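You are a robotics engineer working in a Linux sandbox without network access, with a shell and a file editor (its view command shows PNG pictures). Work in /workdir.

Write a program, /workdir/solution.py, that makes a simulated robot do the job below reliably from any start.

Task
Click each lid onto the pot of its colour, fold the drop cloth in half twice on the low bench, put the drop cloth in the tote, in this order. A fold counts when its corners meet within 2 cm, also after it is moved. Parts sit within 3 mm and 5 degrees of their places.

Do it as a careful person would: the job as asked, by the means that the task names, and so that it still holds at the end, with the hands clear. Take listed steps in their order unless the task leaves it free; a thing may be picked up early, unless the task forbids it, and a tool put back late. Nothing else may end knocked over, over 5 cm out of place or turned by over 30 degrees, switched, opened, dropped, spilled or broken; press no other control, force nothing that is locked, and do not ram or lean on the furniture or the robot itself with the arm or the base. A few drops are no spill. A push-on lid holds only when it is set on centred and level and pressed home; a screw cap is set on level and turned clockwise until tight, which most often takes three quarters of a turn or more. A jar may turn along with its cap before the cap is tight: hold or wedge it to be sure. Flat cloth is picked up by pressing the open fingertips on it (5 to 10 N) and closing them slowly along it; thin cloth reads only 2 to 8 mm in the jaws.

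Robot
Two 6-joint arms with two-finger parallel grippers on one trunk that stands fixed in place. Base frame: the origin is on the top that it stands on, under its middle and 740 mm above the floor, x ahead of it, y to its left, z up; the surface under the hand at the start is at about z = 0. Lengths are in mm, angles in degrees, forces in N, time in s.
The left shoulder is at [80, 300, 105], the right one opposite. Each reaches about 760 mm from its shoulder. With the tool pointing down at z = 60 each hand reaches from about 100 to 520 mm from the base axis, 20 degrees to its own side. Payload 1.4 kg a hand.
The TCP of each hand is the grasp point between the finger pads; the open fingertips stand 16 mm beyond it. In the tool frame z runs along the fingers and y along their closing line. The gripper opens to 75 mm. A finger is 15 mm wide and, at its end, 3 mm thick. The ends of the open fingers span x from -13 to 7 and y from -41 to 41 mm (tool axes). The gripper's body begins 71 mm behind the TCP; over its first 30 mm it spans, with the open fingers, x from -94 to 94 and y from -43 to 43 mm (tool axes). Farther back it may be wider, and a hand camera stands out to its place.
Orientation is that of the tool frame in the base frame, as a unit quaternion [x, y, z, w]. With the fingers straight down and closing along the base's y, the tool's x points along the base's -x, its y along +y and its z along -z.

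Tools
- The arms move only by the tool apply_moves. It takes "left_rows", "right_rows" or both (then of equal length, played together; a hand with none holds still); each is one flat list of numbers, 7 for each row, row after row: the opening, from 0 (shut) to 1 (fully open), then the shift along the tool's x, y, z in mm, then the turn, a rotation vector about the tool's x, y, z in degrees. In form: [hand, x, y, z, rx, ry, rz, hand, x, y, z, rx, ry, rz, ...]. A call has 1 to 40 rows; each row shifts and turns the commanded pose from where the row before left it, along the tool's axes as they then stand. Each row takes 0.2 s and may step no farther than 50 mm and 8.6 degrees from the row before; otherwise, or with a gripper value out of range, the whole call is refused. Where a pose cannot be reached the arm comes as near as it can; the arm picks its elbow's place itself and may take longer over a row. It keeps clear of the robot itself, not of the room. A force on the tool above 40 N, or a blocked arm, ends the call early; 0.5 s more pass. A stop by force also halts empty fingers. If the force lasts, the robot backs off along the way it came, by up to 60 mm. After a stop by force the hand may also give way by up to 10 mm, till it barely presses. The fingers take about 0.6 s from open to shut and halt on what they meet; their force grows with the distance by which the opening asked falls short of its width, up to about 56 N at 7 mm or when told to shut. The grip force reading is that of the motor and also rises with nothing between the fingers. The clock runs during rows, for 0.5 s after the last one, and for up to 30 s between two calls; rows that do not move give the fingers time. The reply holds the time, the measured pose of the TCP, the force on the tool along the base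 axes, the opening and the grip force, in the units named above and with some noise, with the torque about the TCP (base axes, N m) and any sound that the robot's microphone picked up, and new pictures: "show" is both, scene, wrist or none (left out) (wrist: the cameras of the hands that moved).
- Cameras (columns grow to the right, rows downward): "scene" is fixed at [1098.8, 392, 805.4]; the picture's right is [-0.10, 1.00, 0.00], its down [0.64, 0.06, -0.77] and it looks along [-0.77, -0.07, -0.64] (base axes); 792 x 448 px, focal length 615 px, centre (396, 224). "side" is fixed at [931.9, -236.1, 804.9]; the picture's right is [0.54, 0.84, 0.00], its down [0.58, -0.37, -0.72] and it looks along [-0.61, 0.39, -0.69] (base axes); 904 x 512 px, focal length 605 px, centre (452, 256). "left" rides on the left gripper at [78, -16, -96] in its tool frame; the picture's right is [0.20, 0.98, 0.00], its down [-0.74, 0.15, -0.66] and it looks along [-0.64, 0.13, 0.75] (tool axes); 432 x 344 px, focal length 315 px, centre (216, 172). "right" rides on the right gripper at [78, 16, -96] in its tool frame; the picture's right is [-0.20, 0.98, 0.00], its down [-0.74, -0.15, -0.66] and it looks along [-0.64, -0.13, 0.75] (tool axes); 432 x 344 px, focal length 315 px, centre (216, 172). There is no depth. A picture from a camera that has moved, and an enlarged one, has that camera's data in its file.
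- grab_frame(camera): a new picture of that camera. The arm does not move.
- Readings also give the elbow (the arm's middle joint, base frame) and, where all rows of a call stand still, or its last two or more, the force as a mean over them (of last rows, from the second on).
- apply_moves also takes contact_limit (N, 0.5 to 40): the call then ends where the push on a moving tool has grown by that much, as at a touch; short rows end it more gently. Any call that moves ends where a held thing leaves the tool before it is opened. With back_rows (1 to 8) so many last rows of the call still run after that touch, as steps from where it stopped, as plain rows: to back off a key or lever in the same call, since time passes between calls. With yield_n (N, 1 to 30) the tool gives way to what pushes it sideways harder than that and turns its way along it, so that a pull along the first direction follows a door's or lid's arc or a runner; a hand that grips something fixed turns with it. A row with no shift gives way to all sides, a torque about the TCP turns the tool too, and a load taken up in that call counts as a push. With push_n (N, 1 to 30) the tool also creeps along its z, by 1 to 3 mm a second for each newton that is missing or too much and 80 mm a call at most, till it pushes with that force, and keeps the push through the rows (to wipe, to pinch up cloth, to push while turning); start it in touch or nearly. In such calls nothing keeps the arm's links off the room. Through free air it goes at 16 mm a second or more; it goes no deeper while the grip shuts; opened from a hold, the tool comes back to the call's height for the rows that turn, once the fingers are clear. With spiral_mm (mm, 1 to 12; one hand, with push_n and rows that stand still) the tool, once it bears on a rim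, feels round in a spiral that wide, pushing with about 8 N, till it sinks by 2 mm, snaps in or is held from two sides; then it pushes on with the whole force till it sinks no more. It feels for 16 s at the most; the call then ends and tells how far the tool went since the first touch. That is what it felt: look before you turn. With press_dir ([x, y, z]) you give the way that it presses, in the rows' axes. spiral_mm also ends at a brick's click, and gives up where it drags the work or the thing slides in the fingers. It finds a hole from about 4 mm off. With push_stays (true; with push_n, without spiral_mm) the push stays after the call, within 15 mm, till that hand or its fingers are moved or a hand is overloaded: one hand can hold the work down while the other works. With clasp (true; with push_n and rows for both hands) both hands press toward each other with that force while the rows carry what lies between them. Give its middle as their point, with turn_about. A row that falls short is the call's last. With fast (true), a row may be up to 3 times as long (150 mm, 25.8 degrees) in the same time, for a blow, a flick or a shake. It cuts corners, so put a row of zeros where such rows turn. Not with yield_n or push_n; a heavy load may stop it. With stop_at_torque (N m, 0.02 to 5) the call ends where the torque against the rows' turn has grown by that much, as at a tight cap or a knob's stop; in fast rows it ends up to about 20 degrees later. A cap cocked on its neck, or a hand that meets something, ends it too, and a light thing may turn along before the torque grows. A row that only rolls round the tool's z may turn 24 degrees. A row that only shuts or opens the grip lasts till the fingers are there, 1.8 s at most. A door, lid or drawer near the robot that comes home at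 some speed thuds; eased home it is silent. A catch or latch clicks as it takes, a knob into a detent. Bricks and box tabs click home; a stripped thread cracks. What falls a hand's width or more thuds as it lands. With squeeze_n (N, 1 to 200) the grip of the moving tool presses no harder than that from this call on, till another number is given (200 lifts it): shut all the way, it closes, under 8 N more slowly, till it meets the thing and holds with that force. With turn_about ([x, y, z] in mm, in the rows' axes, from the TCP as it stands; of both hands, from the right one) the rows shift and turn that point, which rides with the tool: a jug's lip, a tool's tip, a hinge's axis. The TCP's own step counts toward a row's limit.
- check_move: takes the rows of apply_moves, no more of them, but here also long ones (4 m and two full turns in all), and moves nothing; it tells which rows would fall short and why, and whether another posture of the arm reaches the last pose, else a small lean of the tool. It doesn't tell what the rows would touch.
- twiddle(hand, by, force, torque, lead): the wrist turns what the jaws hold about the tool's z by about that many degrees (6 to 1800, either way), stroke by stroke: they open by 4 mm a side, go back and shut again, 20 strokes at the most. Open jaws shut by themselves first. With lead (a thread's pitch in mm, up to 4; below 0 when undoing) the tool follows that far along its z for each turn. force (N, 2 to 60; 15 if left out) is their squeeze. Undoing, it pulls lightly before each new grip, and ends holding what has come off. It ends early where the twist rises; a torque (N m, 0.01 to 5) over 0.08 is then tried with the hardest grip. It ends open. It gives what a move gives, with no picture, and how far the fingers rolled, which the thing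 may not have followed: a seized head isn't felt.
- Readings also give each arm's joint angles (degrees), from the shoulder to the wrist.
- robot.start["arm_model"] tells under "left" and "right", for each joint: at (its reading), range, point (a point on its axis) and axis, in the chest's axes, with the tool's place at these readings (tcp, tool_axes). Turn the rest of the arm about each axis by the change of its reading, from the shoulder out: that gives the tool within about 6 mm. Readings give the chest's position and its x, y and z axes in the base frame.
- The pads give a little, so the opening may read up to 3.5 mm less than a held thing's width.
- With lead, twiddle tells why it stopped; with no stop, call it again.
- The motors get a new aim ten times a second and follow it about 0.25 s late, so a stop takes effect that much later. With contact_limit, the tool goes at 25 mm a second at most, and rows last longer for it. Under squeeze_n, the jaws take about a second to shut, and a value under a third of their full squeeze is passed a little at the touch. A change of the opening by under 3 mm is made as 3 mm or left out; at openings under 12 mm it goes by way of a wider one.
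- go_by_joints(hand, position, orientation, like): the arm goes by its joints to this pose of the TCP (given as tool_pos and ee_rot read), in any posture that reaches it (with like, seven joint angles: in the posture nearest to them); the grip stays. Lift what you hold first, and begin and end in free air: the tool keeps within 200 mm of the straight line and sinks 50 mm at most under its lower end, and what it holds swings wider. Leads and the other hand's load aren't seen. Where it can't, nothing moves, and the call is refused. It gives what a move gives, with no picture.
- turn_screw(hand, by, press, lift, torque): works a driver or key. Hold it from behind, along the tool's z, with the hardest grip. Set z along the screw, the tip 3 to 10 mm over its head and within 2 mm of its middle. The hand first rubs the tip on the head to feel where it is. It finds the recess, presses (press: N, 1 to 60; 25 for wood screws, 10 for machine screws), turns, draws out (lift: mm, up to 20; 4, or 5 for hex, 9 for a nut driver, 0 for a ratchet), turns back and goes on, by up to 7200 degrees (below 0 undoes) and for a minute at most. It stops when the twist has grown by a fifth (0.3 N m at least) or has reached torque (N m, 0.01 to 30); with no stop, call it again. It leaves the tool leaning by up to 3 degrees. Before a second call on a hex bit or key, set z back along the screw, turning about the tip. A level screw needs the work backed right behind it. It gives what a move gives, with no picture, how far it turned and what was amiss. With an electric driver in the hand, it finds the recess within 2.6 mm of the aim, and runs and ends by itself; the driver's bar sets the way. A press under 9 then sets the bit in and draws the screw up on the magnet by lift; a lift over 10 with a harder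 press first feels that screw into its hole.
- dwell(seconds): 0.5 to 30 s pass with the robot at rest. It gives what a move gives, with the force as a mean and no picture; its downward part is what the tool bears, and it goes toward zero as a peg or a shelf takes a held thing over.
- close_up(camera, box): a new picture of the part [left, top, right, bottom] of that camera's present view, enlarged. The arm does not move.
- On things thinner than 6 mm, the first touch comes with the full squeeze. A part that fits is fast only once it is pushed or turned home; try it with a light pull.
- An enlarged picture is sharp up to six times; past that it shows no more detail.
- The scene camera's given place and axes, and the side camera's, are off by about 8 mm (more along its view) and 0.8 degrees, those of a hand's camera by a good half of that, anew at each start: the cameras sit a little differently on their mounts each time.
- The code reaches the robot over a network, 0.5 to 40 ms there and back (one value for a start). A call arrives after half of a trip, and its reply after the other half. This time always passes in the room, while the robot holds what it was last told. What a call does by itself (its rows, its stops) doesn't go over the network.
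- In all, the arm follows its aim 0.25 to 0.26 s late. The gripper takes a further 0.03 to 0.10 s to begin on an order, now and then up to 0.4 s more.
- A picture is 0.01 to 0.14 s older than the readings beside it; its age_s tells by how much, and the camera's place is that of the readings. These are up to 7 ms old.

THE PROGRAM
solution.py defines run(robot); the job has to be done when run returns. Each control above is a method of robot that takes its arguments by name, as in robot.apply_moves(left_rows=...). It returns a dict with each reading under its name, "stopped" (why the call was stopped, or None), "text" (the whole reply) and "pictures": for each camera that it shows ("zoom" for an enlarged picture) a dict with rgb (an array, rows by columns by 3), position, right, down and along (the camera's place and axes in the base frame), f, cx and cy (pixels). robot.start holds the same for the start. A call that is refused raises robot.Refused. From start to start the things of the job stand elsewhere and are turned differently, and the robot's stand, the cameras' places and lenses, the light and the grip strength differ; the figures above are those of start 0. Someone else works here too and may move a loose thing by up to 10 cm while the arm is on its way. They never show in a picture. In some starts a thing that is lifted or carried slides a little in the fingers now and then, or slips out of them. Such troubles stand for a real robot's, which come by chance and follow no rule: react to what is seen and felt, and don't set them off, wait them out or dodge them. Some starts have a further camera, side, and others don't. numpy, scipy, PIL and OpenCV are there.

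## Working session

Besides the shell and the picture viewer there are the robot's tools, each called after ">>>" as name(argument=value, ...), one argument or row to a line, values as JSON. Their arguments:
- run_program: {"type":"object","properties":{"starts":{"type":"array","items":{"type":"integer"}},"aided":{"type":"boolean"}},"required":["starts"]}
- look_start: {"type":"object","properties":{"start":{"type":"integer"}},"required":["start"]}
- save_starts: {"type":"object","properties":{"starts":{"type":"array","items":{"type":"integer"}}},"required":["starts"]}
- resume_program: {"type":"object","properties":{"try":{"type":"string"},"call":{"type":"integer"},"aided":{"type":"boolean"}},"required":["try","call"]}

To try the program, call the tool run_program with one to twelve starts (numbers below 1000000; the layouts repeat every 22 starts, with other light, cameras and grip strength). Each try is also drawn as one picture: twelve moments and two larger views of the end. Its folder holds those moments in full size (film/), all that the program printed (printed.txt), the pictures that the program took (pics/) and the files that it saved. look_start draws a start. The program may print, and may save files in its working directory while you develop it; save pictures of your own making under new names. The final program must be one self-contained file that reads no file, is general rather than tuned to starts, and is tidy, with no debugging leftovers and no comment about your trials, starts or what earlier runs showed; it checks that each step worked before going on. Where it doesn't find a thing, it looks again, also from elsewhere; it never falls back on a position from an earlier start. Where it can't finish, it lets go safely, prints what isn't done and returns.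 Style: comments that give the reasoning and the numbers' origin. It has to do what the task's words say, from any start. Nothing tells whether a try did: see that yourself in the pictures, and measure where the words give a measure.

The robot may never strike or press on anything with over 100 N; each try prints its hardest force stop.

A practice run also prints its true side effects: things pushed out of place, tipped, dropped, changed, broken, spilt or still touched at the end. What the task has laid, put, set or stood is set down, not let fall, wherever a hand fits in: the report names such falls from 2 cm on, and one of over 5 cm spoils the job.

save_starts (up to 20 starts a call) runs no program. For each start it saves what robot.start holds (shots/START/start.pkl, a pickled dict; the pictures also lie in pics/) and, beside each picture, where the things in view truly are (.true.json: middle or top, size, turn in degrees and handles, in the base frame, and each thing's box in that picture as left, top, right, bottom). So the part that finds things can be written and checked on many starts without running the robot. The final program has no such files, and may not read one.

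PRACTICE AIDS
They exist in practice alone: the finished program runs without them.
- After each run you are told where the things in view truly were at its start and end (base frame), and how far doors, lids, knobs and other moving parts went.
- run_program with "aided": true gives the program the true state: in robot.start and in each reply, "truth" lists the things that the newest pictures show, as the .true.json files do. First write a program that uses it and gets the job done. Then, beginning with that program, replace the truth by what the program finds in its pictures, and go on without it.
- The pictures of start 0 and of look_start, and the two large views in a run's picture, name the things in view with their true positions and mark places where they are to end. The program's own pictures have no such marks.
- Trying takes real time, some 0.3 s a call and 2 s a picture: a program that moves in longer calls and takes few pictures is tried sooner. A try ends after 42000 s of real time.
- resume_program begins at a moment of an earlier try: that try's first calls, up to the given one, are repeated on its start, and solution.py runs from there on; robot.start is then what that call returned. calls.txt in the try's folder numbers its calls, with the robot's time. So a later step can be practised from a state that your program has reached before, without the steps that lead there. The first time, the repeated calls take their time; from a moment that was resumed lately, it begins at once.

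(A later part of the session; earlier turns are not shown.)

View /workdir/view/a.png

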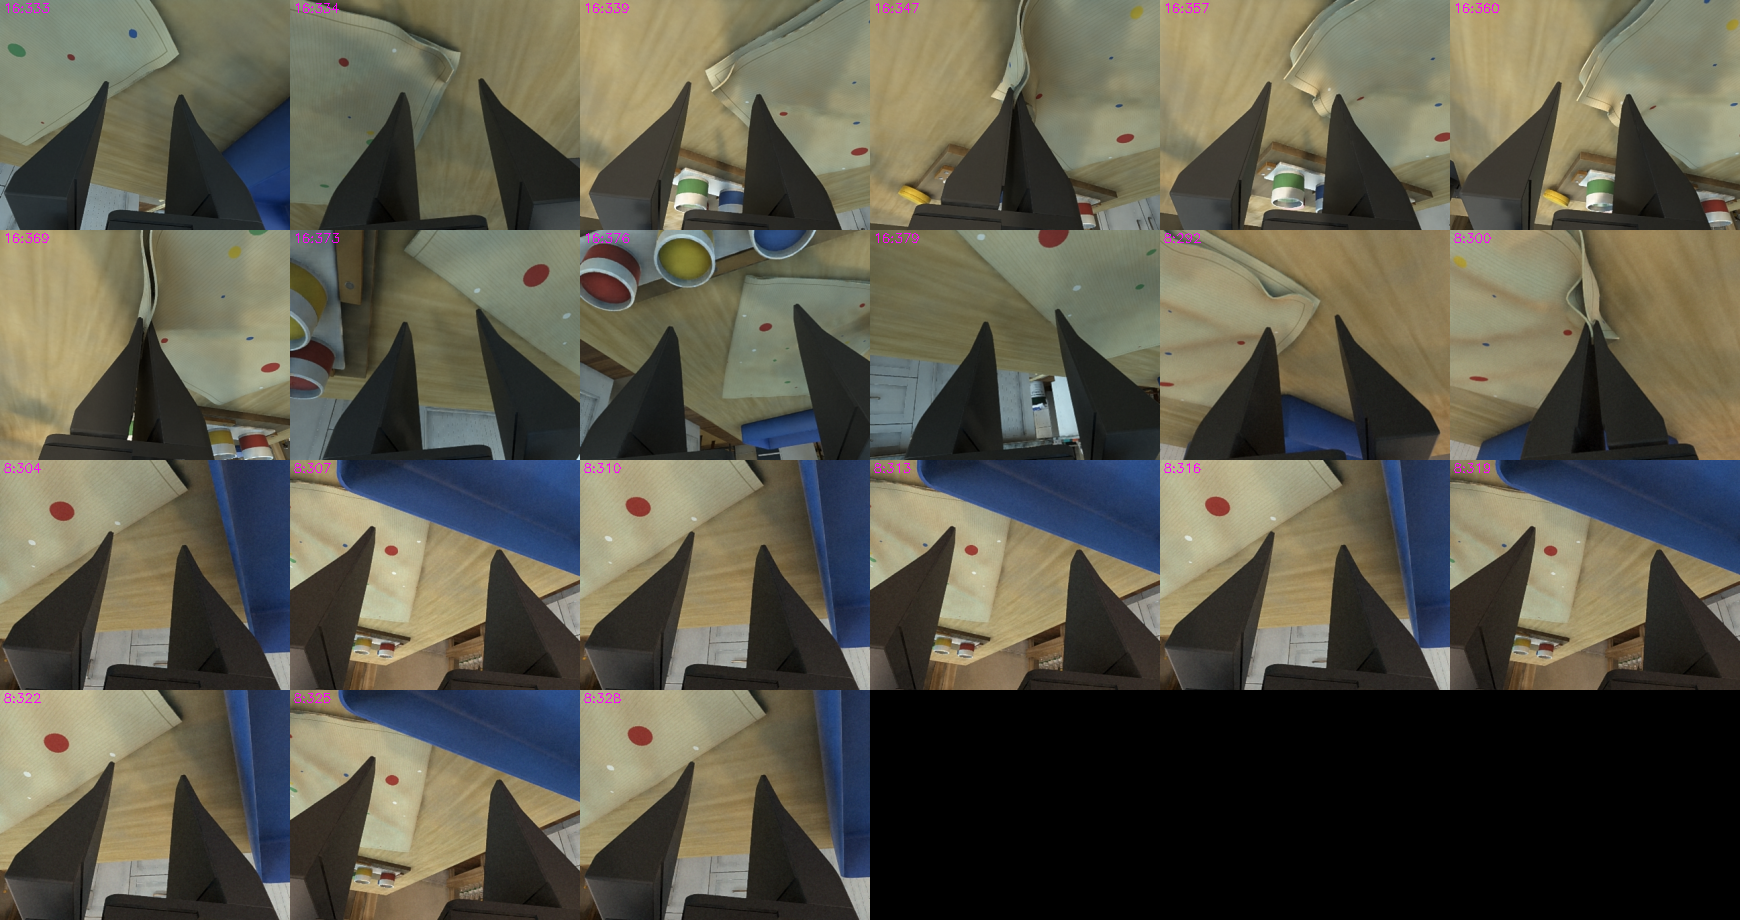

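```bash
cd /workdir; awk -F: '($1>=118 && $1<=145) || ($1>=163 && $1<=180) || ($1>=476 && $1<=485)' runs/080_start4/notes.txt | grep -v carry | cut -c1-330; cd dev;  python3 ks.py "080_start4" "4:(1[1-4].|16[3-9]|17.|47[6-9]|48[0-5]) .*H" 6 290
cat > mv.py <<'EOF'
import pickle,glob,sys,numpy as np
for f in sorted(glob.glob('/workdir/runs/'+sys.argv[1]+'*/replies.pkl')):
    h=open(f,'rb');last={};n=0
    while True:
        try: name,k,r=pickle.load(h)
        except Exception: break
        n+=1
        for t in r.get('truth') or []:
            if t['name'] in('tote','paint pot board'):
                c=np.array(t.get('centre',t.get('top')),float);key=t['name']+str('centre' in t)
                if key in last and np.linalg.norm(c-last[key][0])>8: print(f.split('/')[-2],t['name'],last[key][0],'->',c,'between calls',last[key][1],n,r.get('clock'),r.get('left_tool_pos'),r.get('right_tool_pos'))
                last[key]=c,n
EOF
python3 mv.py 0[678]
```

```text
118: ## flaps t=203 [[418, 1, 123], [290, 237, 1], [585, 542, 106], [356, 417, 6]] sides [294 437 279 436] [('l', 2, 5, 1.4, 'N'), ('r', 0, 5, 1.4, 'N')]
123: corners left [305.4 228.6   0. ] [Corner([266.9 215.7] in 9 angle 120 straight 0.50 hems [3.  0.4]), Corner([271.3 243.6] in -24 angle 121 straight 0.43 hems [0.3 3. ])]
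126: corners left [396.6 141.5   0. ] []
129: corners left [349.1 332.6   0. ] [Corner([353.9 411.4] in -30 angle 98 straight 1.00 hems [2.6 3. ])]
132: corners left [232.7 190.7   0. ] [Corner([267.5 214.8] in 11 angle 123 straight 0.54 hems [ 3. -0.]), Corner([272.3 244.9] in -29 angle 125 straight 0.61 hems [-0.1  2.9])]
135: corners left [425.6 420.7   0. ] [Corner([352.9 409.6] in -29 angle 97 straight 1.00 hems [3. 3.])]
138: close [Corner([353.  412.2] in -30 angle 94 straight 1.00 hems [3. 3.])]
138: pinch left Corner([353.  412.2] in -30 angle 94 straight 1.00 hems [3. 3.]) yaw 60.19 lean 30.00
143: pressed [-0.1 -0.6 -0.8] [-3.3, -0.6, 7.7] level -0.92
145: shut [ 7.1 -1.9  1. ] 1.70 59.00
145: landed [-10. 189.   1.] False
163: ## flaps t=275 [[433, 213, 195], [407, 405, 12], [449, 691, 6], [573, 604, 117]] sides [266 289 187 422] [('l', 3, 15, 1.7, 'N'), ('r', 0, 5, 1.4, 'N')]
168: corners left [305.4 348.6   0. ] [Corner([316.4 388.6] in 12 angle 124 straight 0.93 hems [-0.9  3. ]), Corner([370.4 376.1] in 28 angle 90 straight 0.00 hems [-0.1 -0.7])]
171: corners left [396.6 261.5   0. ] []
174: corners left [349.1 452.6   0. ] []
177: corners left [232.7 310.7   0. ] [Corner([313.8 388.9] in 12 angle 123 straight 0.89 hems [-0.9  2.9]), Corner([318.9 416.3] in 17 angle 84 straight 0.00 hems [-0.4  3. ])]
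180: corners left [425.6 540.7   0. ] []
180: TROUBLE no corner of the cloth lies flat
478: lower left [382.  389.2   1. ] []
479: lower right [242.6  90.1   1. ] [Corner([230.   63.6] in 21 angle 91 straight 1.00 hems [3. 3.])]
481: lower left [382.  389.2   1. ] []
482: lower right [242.6  90.1   1. ] [Corner([230.7  63.8] in 21 angle 91 straight 1.00 hems [3. 3.])]
484: lower left [382.  389.2   1. ] []
485: lower right [242.6  90.1   1. ] [Corner([232.   63.3] in 22 angle 92 straight 0.79 hems [3. 3.])]
485: laid [-5. -5.] [-6.9 -6.9] sags [-10.5   1.5]
16
068_start4 tote [398. 597.   4.] -> [389. 614.   4.] between calls 33 34 1170.2 [302.4, 656.2, 25.7] [403.2, -300.5, 195.4]
068_start4 tote [398. 597.  30.] -> [389. 614.  30.] between calls 33 34 1170.2 [302.4, 656.2, 25.7] [403.2, -300.5, 195.4]
080_start8 tote [492. 202.   4.] -> [500. 112.   4.] between calls 425 426 682.1 [490.5, 15.5, 72.2] [409.9, -296.1, 154.2]
080_start8 tote [492. 202.  30.] -> [500. 112.  30.] between calls 425 426 682.1 [490.5, 15.5, 72.2] [409.9, -296.1, 154.2]
080_start8 tote [500. 112.   4.] -> [498. 101.   4.] between calls 426 427 683.2 [493.2, 15.4, 72.9] [410.0, -296.1, 154.2]
080_start8 tote [500. 112.  30.] -> [498. 101.  30.] between calls 426 427 683.2 [493.2, 15.4, 72.9] [410.0, -296.1, 154.2]
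```

View /workdir/view/a.png

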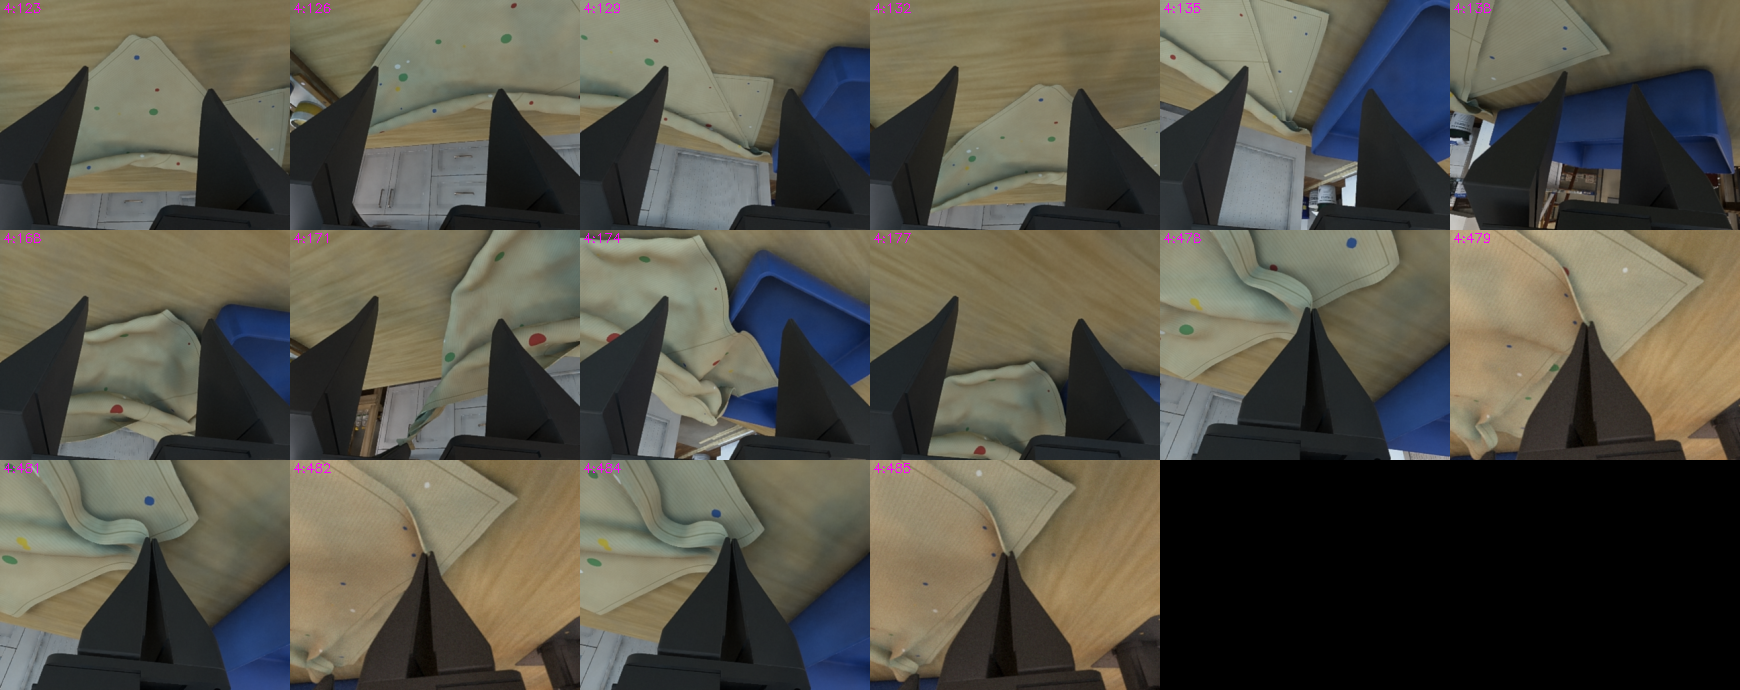

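```bash
cd /workdir; python3 - <<'EOF'
import pickle,numpy as np
h=open('runs/080_start8/replies.pkl','rb');n=0
while True:
    try: name,k,r=pickle.load(h)
    except Exception: break
    if 396<=n<=430:
        t=[t for t in r.get('truth') or [] if t['name']=='tote']
        print(n,name,r.get('clock'),r.get('left_tool_pos'),r.get('left_force'),r.get('right_tool_pos'),t[0].get('top',t[0].get('centre')) if t else '')
    n+=1
EOF
awk -F: '$1>=422 && $1<=431' runs/080_start8/notes.txt | cut -c1-200; cat shots/8/pics/*scene.true.json | python3 -c "
import json,sys
for t in json.load(sys.stdin): print({k:v for k,v in t.items() if k!='box'})" | cut -c1-400
```

```text
396 apply_moves 647.7 [265.5, 132.7, 248.9] [1.7, -0.6, 2.5] [322.6, -229.0, 312.0] [492.0, 202.0, 4.0]
397 grab_frame None None None None [492.0, 202.0, 4.0]
398 grab_frame None None None None [492.0, 202.0, 4.0]
399 apply_moves 650.7 [487.9, 164.9, 70.8] [-3.9, 0.3, -1.1] [547.6, -185.7, 125.5] [492.0, 202.0, 4.0]
400 apply_moves 652.3 [488.3, 165.0, 70.8] [-3.0, -0.5, -0.8] [585.0, -177.5, 66.9] [492.0, 202.0, 4.0]
401 grab_frame None None None None [492.0, 202.0, 4.0]
402 grab_frame None None None None [492.0, 202.0, 4.0]
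403 apply_moves 653.8 [488.3, 164.9, 70.8] [-3.4, 1.3, -0.6] [587.5, -178.3, 68.2] [492.0, 202.0, 4.0]
404 apply_moves 655.4 [488.4, 165.0, 70.7] [-3.1, 0.3, 0.1] [580.8, -177.9, 129.8] [492.0, 202.0, 4.0]
405 apply_moves 656.3 [488.4, 165.0, 70.7] [-2.5, 0.6, -0.4] [580.7, -177.6, 130.8] [492.0, 202.0, 4.0]
406 apply_moves 658.4 [488.6, 165.1, 70.7] [-2.3, 0.8, -0.3] [292.0, -154.6, 153.3] [492.0, 202.0, 4.0]
407 apply_moves 659.1 [488.7, 165.2, 70.7] [-3.0, 0.8, -0.2] [291.9, -154.9, 153.0] [492.0, 202.0, 4.0]
408 apply_moves 660.4 [488.8, 165.3, 70.7] [-3.0, 0.5, 0.2] [291.8, -155.1, 152.7] [492.0, 202.0, 4.0]
409 apply_moves 663.5 [489.1, 165.6, 70.8] [-1.9, 1.0, -0.7] [465.1, -111.7, 60.0] [492.0, 202.0, 4.0]
410 apply_moves 664.2 [489.1, 165.6, 70.8] [-3.0, -0.2, 0.0] [465.3, -111.8, 60.0] [492.0, 202.0, 4.0]
411 apply_moves 665.2 [489.4, 165.6, 70.7] [-1.7, 0.6, -0.3] [465.5, -111.7, 60.0] [492.0, 202.0, 4.0]
412 apply_moves 668.5 [489.6, 165.7, 70.6] [-1.8, 0.1, 0.4] [388.6, -64.9, 149.9] [492.0, 202.0, 4.0]
413 apply_moves 669.2 [489.6, 165.8, 70.6] [-2.1, 0.8, 0.1] [388.6, -64.8, 150.4] [492.0, 202.0, 4.0]
414 apply_moves 670.1 [489.6, 165.8, 70.6] [-1.7, -0.2, -1.0] [388.7, -65.0, 150.5] [492.0, 202.0, 4.0]
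415 apply_moves 672.0 [489.8, 165.7, 70.4] [-1.8, -1.0, -0.7] [330.7, -230.8, 153.4] [492.0, 202.0, 4.0]
416 apply_moves 672.7 [489.9, 165.7, 70.4] [-1.1, -0.5, 0.0] [332.4, -230.7, 153.4] [492.0, 202.0, 4.0]
417 apply_moves 673.6 [489.9, 165.7, 70.4] [-2.3, -0.1, -0.6] [332.3, -230.8, 153.2] [492.0, 202.0, 4.0]
418 apply_moves 675.3 [490.0, 165.8, 70.4] [-1.1, 0.8, 0.3] [227.8, -126.6, 153.6] [492.0, 202.0, 4.0]
419 apply_moves 676.0 [490.0, 165.8, 70.3] [-1.3, -0.5, -1.5] [227.5, -126.8, 153.3] [492.0, 202.0, 4.0]
420 apply_moves 676.9 [490.0, 165.9, 70.3] [-0.6, 0.1, -0.5] [227.4, -126.9, 153.3] [492.0, 202.0, 4.0]
421 apply_moves 679.2 [490.1, 165.9, 70.2] [-1.2, 0.3, -0.2] [409.6, -296.0, 154.0] [492.0, 202.0, 4.0]
422 apply_moves 679.9 [490.1, 166.0, 70.2] [-1.3, 0.1, 0.3] [409.7, -296.0, 154.1] [492.0, 202.0, 4.0]
423 grab_frame None None None None [492.0, 202.0, 4.0]
424 grab_frame None None None None [492.0, 202.0, 4.0]
425 apply_moves 682.1 [490.5, 15.5, 72.2] [-1.4, 1.5, 0.3] [409.9, -296.1, 154.2] [500.0, 112.0, 4.0]
426 apply_moves 683.2 [493.2, 15.4, 72.9] [-2.4, 2.7, -0.1] [410.0, -296.1, 154.2] [498.0, 101.0, 4.0]
427 apply_moves 684.6 [492.8, 15.1, 135.4] [1.5, -0.6, 1.0] [410.1, -296.1, 154.3] [498.0, 101.0, 4.0]
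428 apply_moves 686.9 [407.0, 298.4, 194.7] [2.6, 0.1, 1.9] [410.5, -296.1, 154.5] [498.0, 101.0, 4.0]
429 apply_moves 688.4 [406.6, 298.5, 194.7] [2.8, 0.1, 0.2] [315.8, -299.7, 272.7] [498.0, 101.0, 4.0]
430 close_up None None None None [498.0, 101.0, 4.0]
422: corners right [ 505.6 -304.7    0. ] [Corner([ 584.9 -190.3] in 78 angle 109 straight 0.00 hems [0.4 2.9])]
422: TROUBLE no corner of the cloth lies flat
424: ## trouble t=680 [[351, 30, 18], [597, -197, 4], [619, -194, 1], [364, 19, 1]] sides [335  22 332  24] [('l', 0, 194, 2.7, 'r')]
424: carry {'left': array([490. ,  11.7,  50. ])} gap 147.07 clear [-7]
426: carry {'left': array([492.6,  16.5, 110. ])} gap 137.26 clear [51]
431: tote 0.88 [489.  111.4  -0.2]
431: TROUBLE the arms find no room for the clothTraceback (most recent call last):
  File "<string>", line 3, in <module>
    for t in json.load(sys.stdin): print({k:v for k,v in t.items() if k!='box'})
                                                         ^^^^^^^
AttributeError: 'str' object has no attribute 'items'
```

```bash
cd /workdir/dev; cat cd.py cv.py; cat ../exp/lab_turn.py ../exp/lab_twist.py | head -80; ls ../runs/080_start4/pics | head -5;  ls ../runs/080_start4/pics | wc -l
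```

```text
"""cd.py RUN...: hand shots in which a true corner lies low and in view; grouped by event"""
from kept import *
from lib import *
ev=[]
for pat in sys.argv[1:]:
  for f in sorted(glob.glob('/workdir/runs/'+pat+'*/kept.pkl')):
    run=f.split('/')[-2]
    cur={}
    for s in shots(run+'/../'+run) if 0 else shots(run.replace('_start','_start')):
        if s.name.split(':')[0]!=run.replace('_start','/'): continue
        if not s.hand or s.corners is None: continue
        for j,c in enumerate(s.corners):
            c=np.array(c,float)
            if c[2]>25: cur.pop(j,None);continue
            ring=c+25*RING[::6]
            if s.sees(ring).mean()<0.75 or norm(c-s.place)>480: continue
            if j not in cur or norm(cur[j]['c']-c)>12:
                cur[j]=dict(c=c,j=j,shots=[]);ev.append(cur[j])
            cur[j]['shots'].append(s)
    print(run,len(ev),flush=True)
for e in ev:
    e['shots']=sorted(e['shots'],key=lambda s:norm(e['c']-s.place))[:3]
pickle.dump(ev,open('cd.pkl','wb'))
from kept import *
from lib import *
ev=pickle.load(open('cd.pkl','rb'))
a,b=int(sys.argv[1]),int(sys.argv[2])
ims=[]
for n,e in list(enumerate(ev))[a:b]:
    s=e['shots'][0]
    ch=Chart(s,at_height(e['c'],0),110,lambda p:100+0*p[...,0],1.0)
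    lib.note=lambda *a:None
    cs=ch.corners(e['c'],35,0,np.pi)
    im=np.dstack([s.sample(s.rgb[...,k].astype(np.float32),square_round(at_height(e['c'],0),70,140/168,1.0)).reshape(170,170) for k in range(3)]).astype(np.uint8).copy()
    st='-' if not cs else 'FLAT' if cs[0].flat else 'lik' if cs[0].likely else 'no'
    label(im,'%d %s c%d'%(n,s.name[4:],e['j']));cv2.putText(im,'%s z%d d%d'%(st,e['c'][2],norm(e['c']-s.place)),(3,163),0,.42,(0,120,0) if st=='FLAT' else (255,0,0),1)
    ims.append(im)
sheet(ims,10,'/workdir/view/a.png');print(len(ev))
def trial(m,arm,ks,corner,inner,outer,tilt,force=7,high=11,sweep=0):
    w=along(corner.inward);R=turn(2,corner.inward);opening=inner-outer
    opts=[]
    for s in (-1,1):
        c,t=m.strain_at_bench(arm,corner.place+70*w,corner.inward+s*np.pi/2,spread=0,opening=opening);opts.append((c[0],s,t[0]))
    c,s,tool=min(opts,key=lambda o:o[0])
    tool=from_rotvec(np.cross(w,UP)*tilt*DEG)@tool
    m.set_jaws({arm:41},2)
    m.among(m.drapes(25),lambda:m.travel(arm,arm.for_tip(corner.place+15*w+42*UP,tool)))
    seen=m.chart(m.hand_shot(arm),corner.place,80,.75).stack(corner,40) or corner
    w=along(seen.inward);place=seen.place+(inner+outer)/2*w+2*UP*(outer>0)
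    m.set_jaws({arm:opening},2);out=[(truth_corners(m)[list(ks)]-seen.place)@R]
    def rec(tag,ref=None,s=1):
        keep(m,m.hand_shot(arm),'%d/%d %s'%(inner,outer,tag));out.append((truth_corners(m)[list(ks)]-(arm.tip if ref is None else ref))@R*[s,1,1])
    m.squeeze_on(arm,place,tool,force);o=arm.opening;rec('shut');start=at_height(arm.tip,0)
    m.carry({arm:[start+25*w+45*UP,start+70*w+60*UP]},speed=80);rec('up')
    end=start+150*w+high*UP
    m.carry({arm:[start+125*w+30*UP,end+2*UP]},speed=60,rest=1);m.settle(arm,end,2,3);rec('placed');tip=at_height(arm.tip,0)
    m.set_jaws({arm:24},2)
    if sweep: m.carry({arm:[arm.tip+sweep*w]},speed=40)
    m.carry({arm:[arm.tip+45*UP]},speed=80);m.set_jaws({arm:45});rec('rel',tip)
    m.carry({arm:[at_height(arm.tip,110)]})
    note('LAB',ks,(inner,outer,tilt,force,high,sweep),'o',o,*[str(x.round().astype(int).tolist()).replace(',','') for x in out])
def lab(robot,*ps):
    m=load(robot,'061_start4',Stower,'once');m.take(robot.start)
    m.among(m.drapes(50),lambda:m.park(m.lower[m.far].place[None],[m.far]))
    for ks,arm,p in zip(((1,2),(0,3)),(m.far,m.near),ps): trial(m,m.near,ks,m.lower[arm],*p)
def spread(m):
    c=truth_corners(m);d=c[:,None]-c;return 'MAX %.0f xy %.0f'%(norm(d).max(),norm(d[...,:2]).max())
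def drag(m,arm,stops,yaws=None,speed=90):
    tail,tip=arm.tip+170*along(yaw_of(arm.pose[1])-arm.hold.yaw),arm.tip
    for k,stop in enumerate(stops):
        for tip in np.linspace(tip,stop,10): tail=tip+170*unit(at_height(tail-tip,0))
        yaw=heading(tail-tip)+arm.hold.yaw if yaws is None else yaws[k]*DEG
        q=m.upright(arm,tip,yaw,arm.q);path=through([arm.q,q],12)
        m.follow({arm:path},speed,rest=1);see(m,'s%d'%k);note(spread(m),'tip',tip,'yaw %.0f want %.0f'%(yaw_of(arm.pose[1])/DEG,wrap(yaw)/DEG),'clear %.0f'%m.clearance(arm,path,touch=30).min())
def finish(m,arm):
    m.lift_off([arm]);m.follow({arm:joint_line(arm.q,m.upright(arm,at_height(arm.tip,130),yaw_of(arm.pose[1]),arm.q))})
    m.among(m.drapes(50),lambda:m.park(m.tote.place[None],[arm]));see(m,'end');note(spread(m))
def setup(robot,run='062_start4'):
    m=load(robot,run,Stower,'twice');m.take(robot.start)
    frame,width=m.frame_of(m.lower);note(frame.origin,frame.yaw/DEG,width,frame.side)
    u=m.tote.axes[:,0]*np.sign(m.tote.axes[0,0]);v=np.cross(UP,u)
    m.among(m.drapes(50),lambda:m.park(frame(0)[None],[m.right]))
    return m,frame,width,lambda p,q,z:at_height(m.tote.place,z)+p*u+q*v
def wide(m,a,c,inset,opening,yaw=0,force=8,tilt=0):
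    p=Pinch(inset,opening,inset,yaw*DEG,tilt*DEG);tool,chart=m.approach(a,c,p,spread=10,both_ways=True)
    tool=from_rotvec(np.cross(along(c.inward),UP)*p.tilt)@tool
    m.squeeze_on(a,p.place(c)+3*UP,tool,force);a.hold=Hold(a,c,p);keep(m,m.hand_shot(a),'shut');see(m,'shut');note(spread(m),'o',a.opening)
def iron(m,a,shift,opening=70,force=5):
    m.dip(a,a.tip[2]-6);rest=a.aim;m.bear(a,-force*UP,rest)
    step=np.r_[np.linalg.solve(a.jacobian(a.q,a.tip)[:,:3],shift),0,0,0];t=np.linspace(0,1,9)[1:]
    m.send({a:a.aim+t[:,None]*step},{a:t*opening/JAW});m.bear(a,0*UP,rest+step,2);a.hold=None
    keep(m,m.hand_shot(a),'ironed');note(spread(m))
    m.follow({a:a.inverse(*pose_line(a.pose,(a.pose[0]+80*UP,a.pose[1]),12))},80)
    m.among(m.drapes(50),lambda:m.park(m.tote.place[None],[a]));see(m,'end');note(spread(m))

def twist(m,a,start,goal,angle,deep=-6):
    yaws=heading(start-a.base)-angle/2+np.linspace(0,1,25)*angle
    tools=tool_axes(yaws);tips=np.linspace(start,goal,25)+deep*UP
    m.set_jaws({a:JAW})
    m.among(m.drapes(35),lambda:m.travel(a,a.for_tip(start+42*UP,tools[0])))
    m.straight(a,tips[0]-tools[0]@TIP,tools[0],speed=60,rest=1);note('press',a.tip,m.reply[a.name+'_force'])
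    path=a.for_tip(tips,tools)
    for part in (path[:13],path[12:]):
        m.follow({a:np.vstack([a.q,part[1:]])},100,rest=1);note('press',a.tip,m.reply[a.name+'_force']);see(m,'tw');note(spread(m))
    m.straight(a,a.pose[0]+50*UP,speed=80)
def cstow(m,c,way,T):
    a=m.left
    c=m.take_stack(a,c,scoop(20,np.pi),layered=True,spread=20);see(m,'scooped');note(spread(m))
    postures=m.plan_drag(a,[T(*w) for w in way],c.inward)
    for k in range(1,len(postures)):
        m.follow({a:through(postures[k-1:k+1],12)},90,rest=1);see(m,'stow %d'%k);note(spread(m))
    finish(m,a)
000_left.json
000_left.png
000_right.json
000_right.png
000_scene.json
472
```

```bash
cd /workdir/dev; cat > hc.py <<'EOF'
"""hc.py RUN regex corner(s): crops of the fixed shots round true corners"""
from kept import *
import re
ims=[];W=int(sys.argv[4]) if len(sys.argv)>4 else 170
for s in shots(sys.argv[1]):
    t='%s %s %s'%(s.name,s.tag,'H' if s.hand else 'F')
    if not re.search(sys.argv[2],t) or s.corners is None: continue
    for j in map(int,sys.argv[3]):
        c=np.array(s.corners[j],float)
        if not s.sees(c): continue
        u=s.pixel(c);k=W/130*s.mm_per_pixel(c)
        im=cv2.warpAffine(s.rgb,np.array([[k,0,W/2-k*u[0]],[0,k,W/2-k*u[1]]]),(W,W),flags=cv2.INTER_CUBIC)
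        cv2.circle(im,(W//2,W//2),2,(255,0,0),-1)
        ims.append(label(im,'%s c%d z%d'%(t[4:-2],j,c[2])))
print(len(ims));sheet(ims[:60],1700//W,'/workdir/view/a.png')
EOF
python3 hc.py 080_start4 "4:(7[5-8]|9[5-8]|11[0-8]|15[5-9]|36.|37.|4[2-6].|47[0-8]) " 1
```

```text
Traceback (most recent call last):
  File "/workdir/dev/hc.py", line 10, in <module>
    if not s.sees(c): continue
           ~~~~~~^^^
  File "/workdir/dev/lib.py", line 654, in sees
    return self.shows(points) & (self.sample(self.hidden, points) == 0)
                                 ~~~~~~~~~~~^^^^^^^^^^^^^^^^^^^^^
  File "/workdir/dev/lib.py", line 127, in sample
    return map_coordinates(image, [u[..., 1], u[..., 0]], order=1)
RuntimeError: input and output rank must be > 0
```

View /workdir/view/a.png

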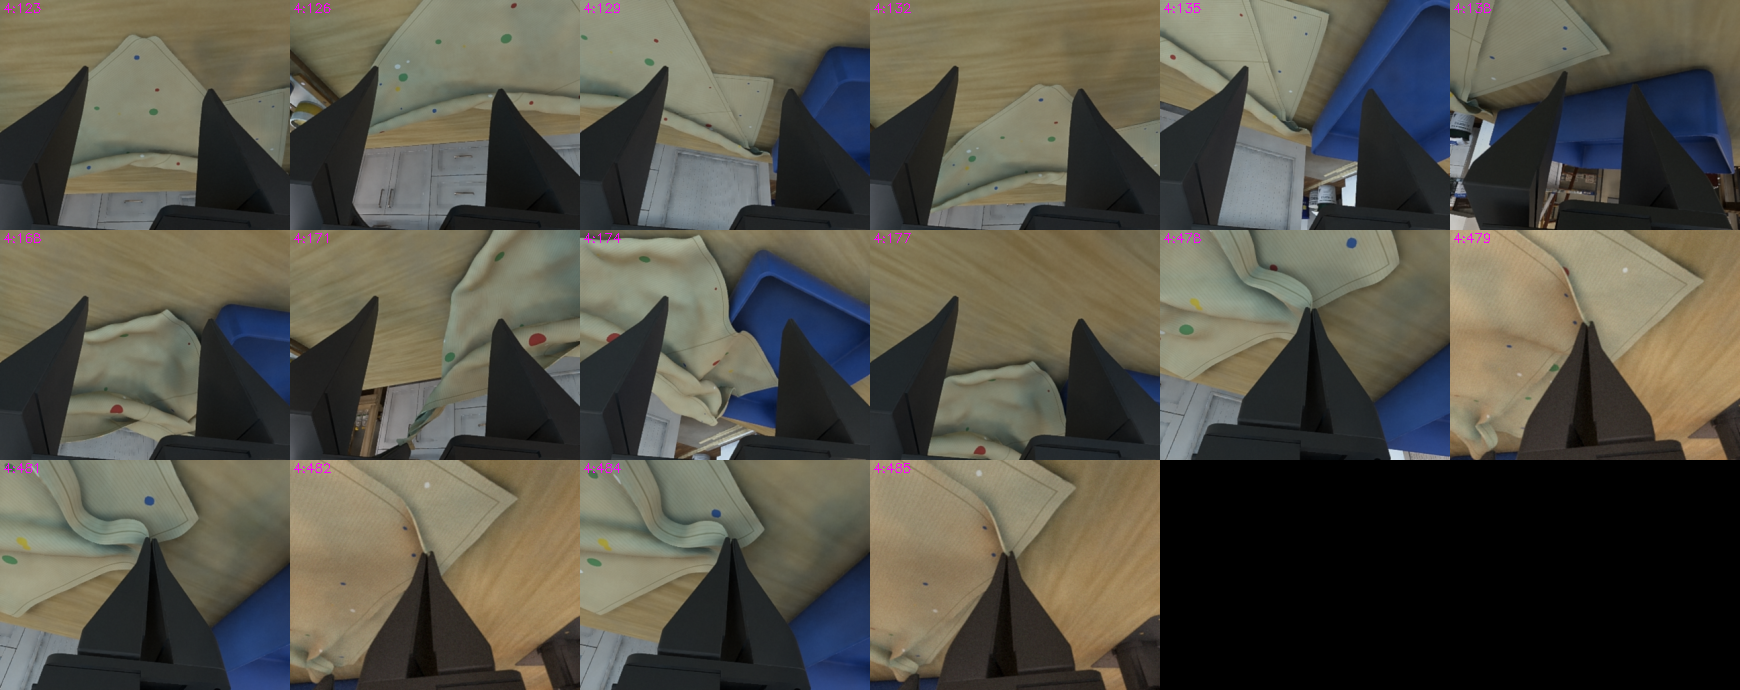

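```bash
cd /workdir/dev; sed -i 's/if not s.sees(c): continue/if not s.sees(c[None])[0]: continue/' hc.py; python3 hc.py 080_start4 "4:(7[5-8]|9[5-8]|11[0-8]|15[5-9]|36.|37.|4[2-6].|47[0-8]) " 1
```

```text
37
```

View /workdir/view/a.png

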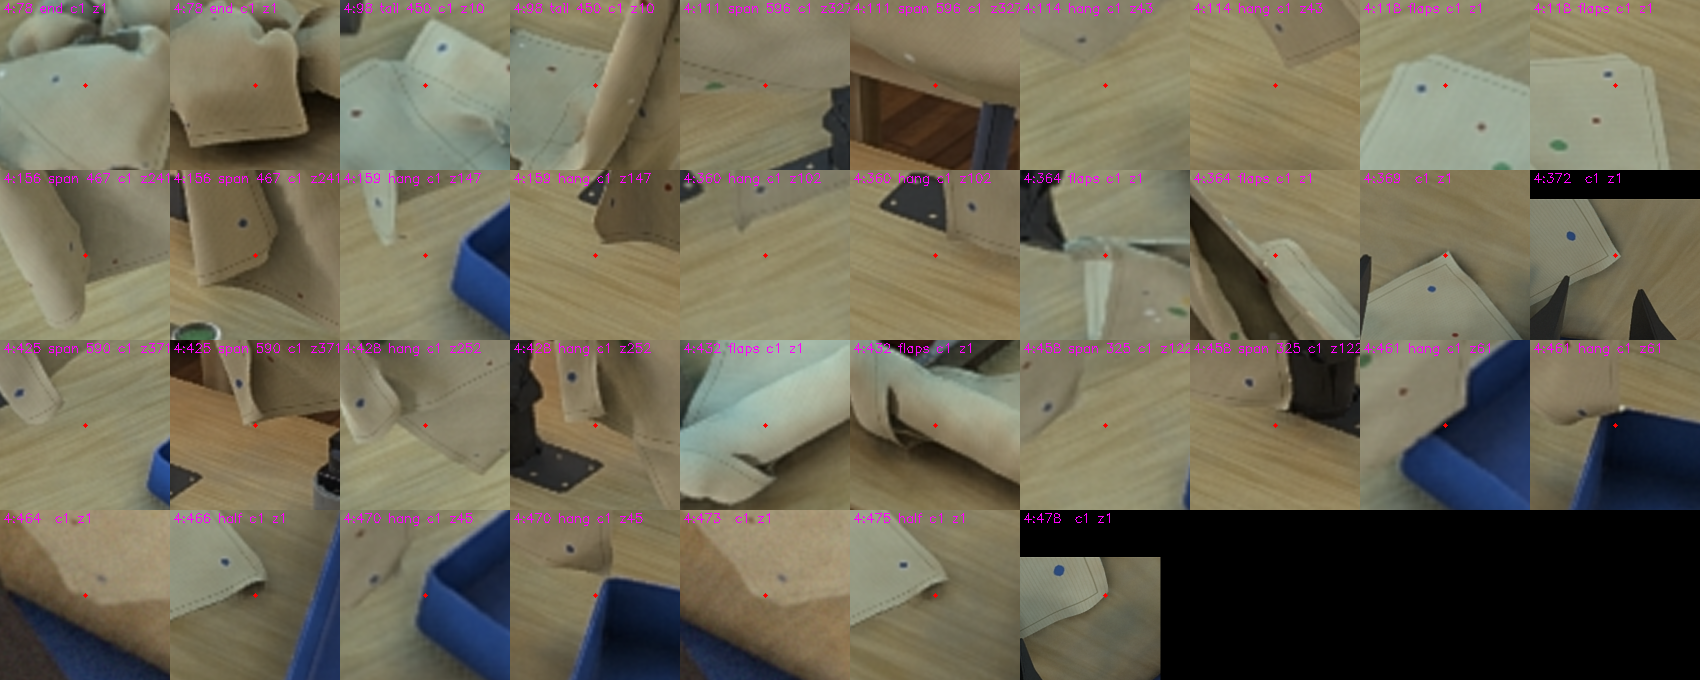

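```bash
cd /workdir; python3 - <<'EOF'
import glob,re,numpy as np,collections
for f in sorted(glob.glob('runs/0[6-8]*/notes.txt')):
    S=[]
    for l in open(f):
        m=re.search(r'## .* t=\d+ (\[\[.*\]\]) sides',l)
        if m:
            c=np.array(eval(m.group(1)),float);n=np.linalg.norm
            S.append([n(c[0]-c[1]),n(c[2]-c[3]),n(c[1]-c[2]),n(c[3]-c[0]),n(c[0]-c[2]),n(c[1]-c[3])])
    if len(S)>20: print(f,np.max(S,0).round())
EOF
python3 -c "
import json;d=json.load(open('/workdir/shots/8/pics/000_scene.true.json'))
d=d if isinstance(d,list) else d.get('things',d)
for t in d: print(t if not isinstance(t,dict) else {k:v for k,v in t.items() if k!='box'})" | cut -c1-500
```

```text
runs/079_start0/notes.txt [113. 189. 121. 236. 197. 133.]
runs/079_start16/notes.txt [344. 354. 468. 488. 562. 563.]
runs/079_start17/notes.txt [324. 348. 458. 496. 568. 566.]
runs/079_start2/notes.txt [359. 356. 481. 471. 588. 579.]
runs/079_start20/notes.txt [349. 347. 471. 485. 552. 499.]
runs/079_start8/notes.txt [352. 346. 487. 474. 553. 566.]
runs/080_start16/notes.txt [354. 348. 482. 487. 577. 561.]
runs/080_start4/notes.txt [353. 348. 482. 483. 573. 568.]
runs/080_start8/notes.txt [354. 351. 480. 469. 580. 560.]
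{'name': 'pot lid', 'centre': [505.0, -539.0, 19.0], 'size': [50.0, 50.0, 13.0], 'yaw': 90.0, 'tilt': 0, 'foot_top_z': [12.0, 25.0]}
{'name': 'pot lid', 'centre': [602.0, -572.0, 15.0], 'size': [50.0, 50.0, 13.0], 'yaw': 88.0, 'tilt': 22, 'foot_top_z': [-3.0, 33.0]}
{'name': 'pot lid', 'centre': [319.0, -562.0, 15.0], 'size': [50.0, 50.0, 13.0], 'yaw': 156.0, 'tilt': 21, 'foot_top_z': [-3.0, 33.0]}
{'name': 'pot lid', 'centre': [430.0, -554.0, 19.0], 'size': [50.0, 50.0, 13.0], 'yaw': 142.0, 'tilt': 0, 'foot_top_z': [12.0, 25.0]}
{'name': 'drop cloth', 'centre': [401.0, -165.0, 30.0], 'corners': [[456.0, -258.0, 25.0], [465.0, -128.0, 4.0], [342.0, -35.0, 18.0], [343.0, -271.0, 1.0]], 'top_z': 84.0, 'own_corners': [[333.0, -51.0, 1.0], [374.0, -166.0, 1.0], [329.0, -241.0, 1.0], [474.0, -176.0, 1.0]], 'lies_open': 0.15}
{'name': 'low bench', 'top': [300.0, -120.0, 0.0], 'size': [1480.0, 800.0], 'yaw': 90.0}
{'name': 'tote', 'top': [492.0, 191.0, 4.0], 'size': [228.0, 298.0], 'yaw': 97.0}
{'name': 'tote', 'centre': [492.0, 191.0, 30.0], 'size': [240.0, 310.0, 60.0], 'yaw': 97.0, 'tilt': 0, 'foot_top_z': [0.0, 60.0]}
{'name': 'paint pot board', 'centre': [465.0, -485.0, 9.0], 'size': [170.0, 310.0, 18.0], 'yaw': 90.0, 'tilt': 0, 'foot_top_z': [0.0, 18.0]}
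{'name': 'paint pot strip', 'centre': [465.0, -449.0, 33.0], 'size': [56.0, 266.0, 42.0], 'yaw': 90.0, 'tilt': 0, 'foot_top_z': [12.0, 54.0]}
```

```bash
cd /workdir; grep -H "LAB" runs/*/notes.txt | cut -c6-230 | head -60; for r in 063 064 066 067 068 069 070 072 073 074 075 076 077 078; do echo "$r: $(grep -E 'MAX' runs/${r}_start4/notes.txt | sed -E 's/.*MAX ([0-9]+) xy ([0-9]+).*/\1\/\2/' | tr '\n' ' ')"; done; cat exp/lab_way.py exp/lab_stow.py | head -40
```

```text
048_start4/notes.txt:52: LAB c0 inset 18 ahead 0 drop 4 flat 1 o 2.4 moved [ 0.3  2.7 -2. ] shut/up/rel [-16.8   3.4   4.9] [-17.4   2.4   5.2] [-18.  -16.7   1. ]
048_start4/notes.txt:70: LAB c0 inset 18 ahead 12 drop 4 flat 1 o 3.1 moved [ 9.   2.4 -0.9] shut/up/rel [-21.    6.2  11.9] [-20.1   4.5   9.7] [ -5.3 -29.3   1. ]
048_start4/notes.txt:89: LAB c0 inset 26 ahead 0 drop 4 flat 0 o 3.1 moved [ 0.1  6.  -1. ] shut/up/rel [-12.    0.1  21.9] [-11.6   0.2  20.7] [-22.3 -24.7   1. ]
048_start4/notes.txt:107: LAB c0 inset 26 ahead 14 drop 4 flat 0 o 2.7 moved [ 4.3 -1.9 -2.3] shut/up/rel [-42.    2.6  18.3] [-41.4   1.1  14.8] [-36.4  -8.6   1. ]
048_start4/notes.txt:125: LAB c0 inset 18 ahead 0 drop 14 flat 0 o 2.7 moved [ 0.5  2.2 -2.3] shut/up/rel [-17.5   3.1  13.1] [-15.4   2.2  11.9] [-15.9   6.9   1. ]
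048_start4/notes.txt:143: LAB c0 inset 26 ahead 0 drop 14 flat 0 o 2.7 moved [-1.5 -1.  -2.6] shut/up/rel [-23.9   3.2  11.5] [-24.4   2.8  11.5] [-25.1  12.7   3. ]
048_start4/notes.txt:160: LAB c0 inset 18 ahead 12 drop 14 flat 0 o 2.7 moved [ 4.8 -1.  -2.8] shut/up/rel [-21.5   4.3  12.7] [-17.6   2.9  11.9] [-19.9   8.5   5. ]
048_start4/notes.txt:176: LAB c0 inset 26 ahead 14 drop 14 flat 0 o 2.7 moved [ 2.  -1.9 -2.9] shut/up/rel [-24.5   4.7  12.9] [-21.    1.9  11.8] [-24.7   8.5   1. ]
059_start4/notes.txt:19: LAB (0, 3) [32, 8, 4, 0, 8] o 2.40 [[0, 0, 0], [11, 2, 2]] [[4, 1, 7], [4, -1, 9]] [[2, 0, 6], [1, -2, 7]] [[-11, -1, 2], [-9, -6, 1]]
059_start4/notes.txt:38: LAB (1, 2) [45, 8, 4, 0, 8] o 2.00 [[0, 0, 1], [-2, 16, 12]] [[1, -2, 5], [-15, 9, 22]] [[1, -1, 5], [-11, 16, 22]] [[-5, 0, 18], [-5, 21, 28]]
059_start4/notes.txt:56: LAB (0, 3) [32, 8, 8, 14, 8] o 1.70 [[0, 0, 0], [0, -3, 0]] [[-1, 0, 0], [-1, -2, 2]] [[-38, 4, -49], [2, -3, 1]] [[-2, 0, 0], [4, -4, 2]]
059_start4/notes.txt:74: LAB (0, 3) [45, 8, 4, 20, 10] o 2.70 [[0, 0, 0], [6, -4, 2]] [[1, 3, 1], [1, 0, 3]] [[1, 2, 0], [1, -1, 3]] [[4, 3, 13], [4, -7, 5]]
059_start4/notes.txt:91: LAB (1, 2) [32, 8, 8, 14, 8] o 2.00 [[0, 0, 18], [-1, 21, 27]] [[-3, 0, 17], [-16, 9, 15]] [[-1, 2, 17], [-7, 16, 27]] [[-12, 6, 13], [-8, 15, 19]]
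065_start4/notes.txt:20: LAB (1, 2) (40, 15, 0, 7, 11, 0) o 1.40 [[12 4 6] [2 2 2]] [[-1 0 -1] [-15 -2 -2]] [[-14 11 -6] [-87 -6 -55]] [[-13 10 -5] [-172 -9 -5]] [[-4 7 26] [-172 -9 7]]
065_start4/notes.txt:41: LAB (0, 3) (34, 9, 0, 7, 11, 0) o 0.00 [[7 -7 8] [5 -5 0]] [[1 0 1] [-13 4 1]] [[-87 18 -57] [-82 23 -60]] [[-168 34 -6] [-163 39 -9]] [[-168 34 4] [-163 39 1]]
063: 
064: 22/17 22/17 21/16 20/16 27/16 20/19 20/20 20/20 
066: 19/16 15/11 64/64 109/109 159/159 212/209 205/203 204/202 
067: 17/17 18/16 38/38 57/57 99/99 153/144 192/191 197/197 
068: 26/26 49/45 112/111 218/209 235/228 241/239 213/213 245/245 245/244 
069: 18/18 19/19 19/19 19/18 18/17 23/23 17/17 50/23 
070: 19/19 56/54 59/59 63/63 62/61 67/67 71/71 71/71 72/72 72/72 
072: 
073: 19/18 27/27 
074: 20/19 23/22 
075: 18/17 19/18 19/18 19/15 16/15 28/11 21/18 21/18 20/17 
076: 21/16 21/16 19/15 14/12 16/16 77/69 108/108 108/108 
077: 21/16 21/15 19/15 23/15 21/19 21/19 20/19 19/18 
078: 21/17 20/15 20/15 21/16 28/23 18/16 17/16 17/16 
def variant(robot,way,speed=90,whole=False):
    m=load(robot,'062_start4',Stower,'twice');m.take(robot.start);a=m.left
    globals()['WAY_BY_FOLD_END']=way
    m.among(m.drapes(50),lambda:m.park(m.lower[m.far].place[None],[m.right]))
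    corner,pinch,stops=m.plan_stow(m.lower);corner=m.take_stack(a,corner,pinch,layered=True,spread=20)
    P=m.plan_drag(a,stops,corner.inward);ax=m.tote.axes
    def rep():
        m.robot.grab_frame(camera='scene');c=(truth_corners(m)-m.tote.place)@ax;note(spread(m),'V',c[0],'others',(c[[3,1,2]]-c[0]).round().tolist())
    rep()
    for k in range(1,len(P)):
        m.follow({a:through(P if whole else P[k-1:k+1],12)},speed,rest=1);rep()
        if whole: break
    finish(m,a)
def main(robot):
    m=load(robot,'052_start4',Folder,'twice');m.take(robot.start);side=m.side;a=m.near
    corner=Corner(V(307,279,1),side.yaw-135*DEG)
    cross(m,a,corner,50,18,5,22,10);keep(m,m.hand_shot(a),'shut');see(m,'shut')
    u=along(15*DEG);v=along(105*DEG);T=lambda p,q,z:at_height(m.tote.place,z)+p*u+q*v
    y0=yaw_of(a.wish)/DEG;note('yaw',y0)
    def wish(y,l): return {a:tool_axes((y0+y)*DEG,l*DEG)}
    m.carry({a:[V(315,280,25)]},speed=50);keep(m,m.hand_shot(a),'up');see(m,'0')
    m.carry({a:[V(340,330,35),V(400,400,60)]},wish(-10,10),speed=70);see(m,'1')
    m.carry({a:[T(40,-150,85),T(55,-70,90)]},wish(-20,15),speed=70);see(m,'2')
    m.carry({a:[T(50,20,70),T(20,70,55)]},wish(5,20),speed=70);see(m,'3')
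    m.carry({a:[T(-40,85,35),T(-100,72,14)]},wish(30,15),speed=70,rest=1);see(m,'4')
    m.let_go([a])
    m.set_jaws({a:JAW})
    for p,d in ((m.tote.place*[1,1,0],380),(T(-110,80,0),220)):
        s=m.look_at(a,p,heading(p-a.base),m.drapes(70),d)
        if s: keep(m,s,'look')
    see(m,'end');save(m,'in')
```

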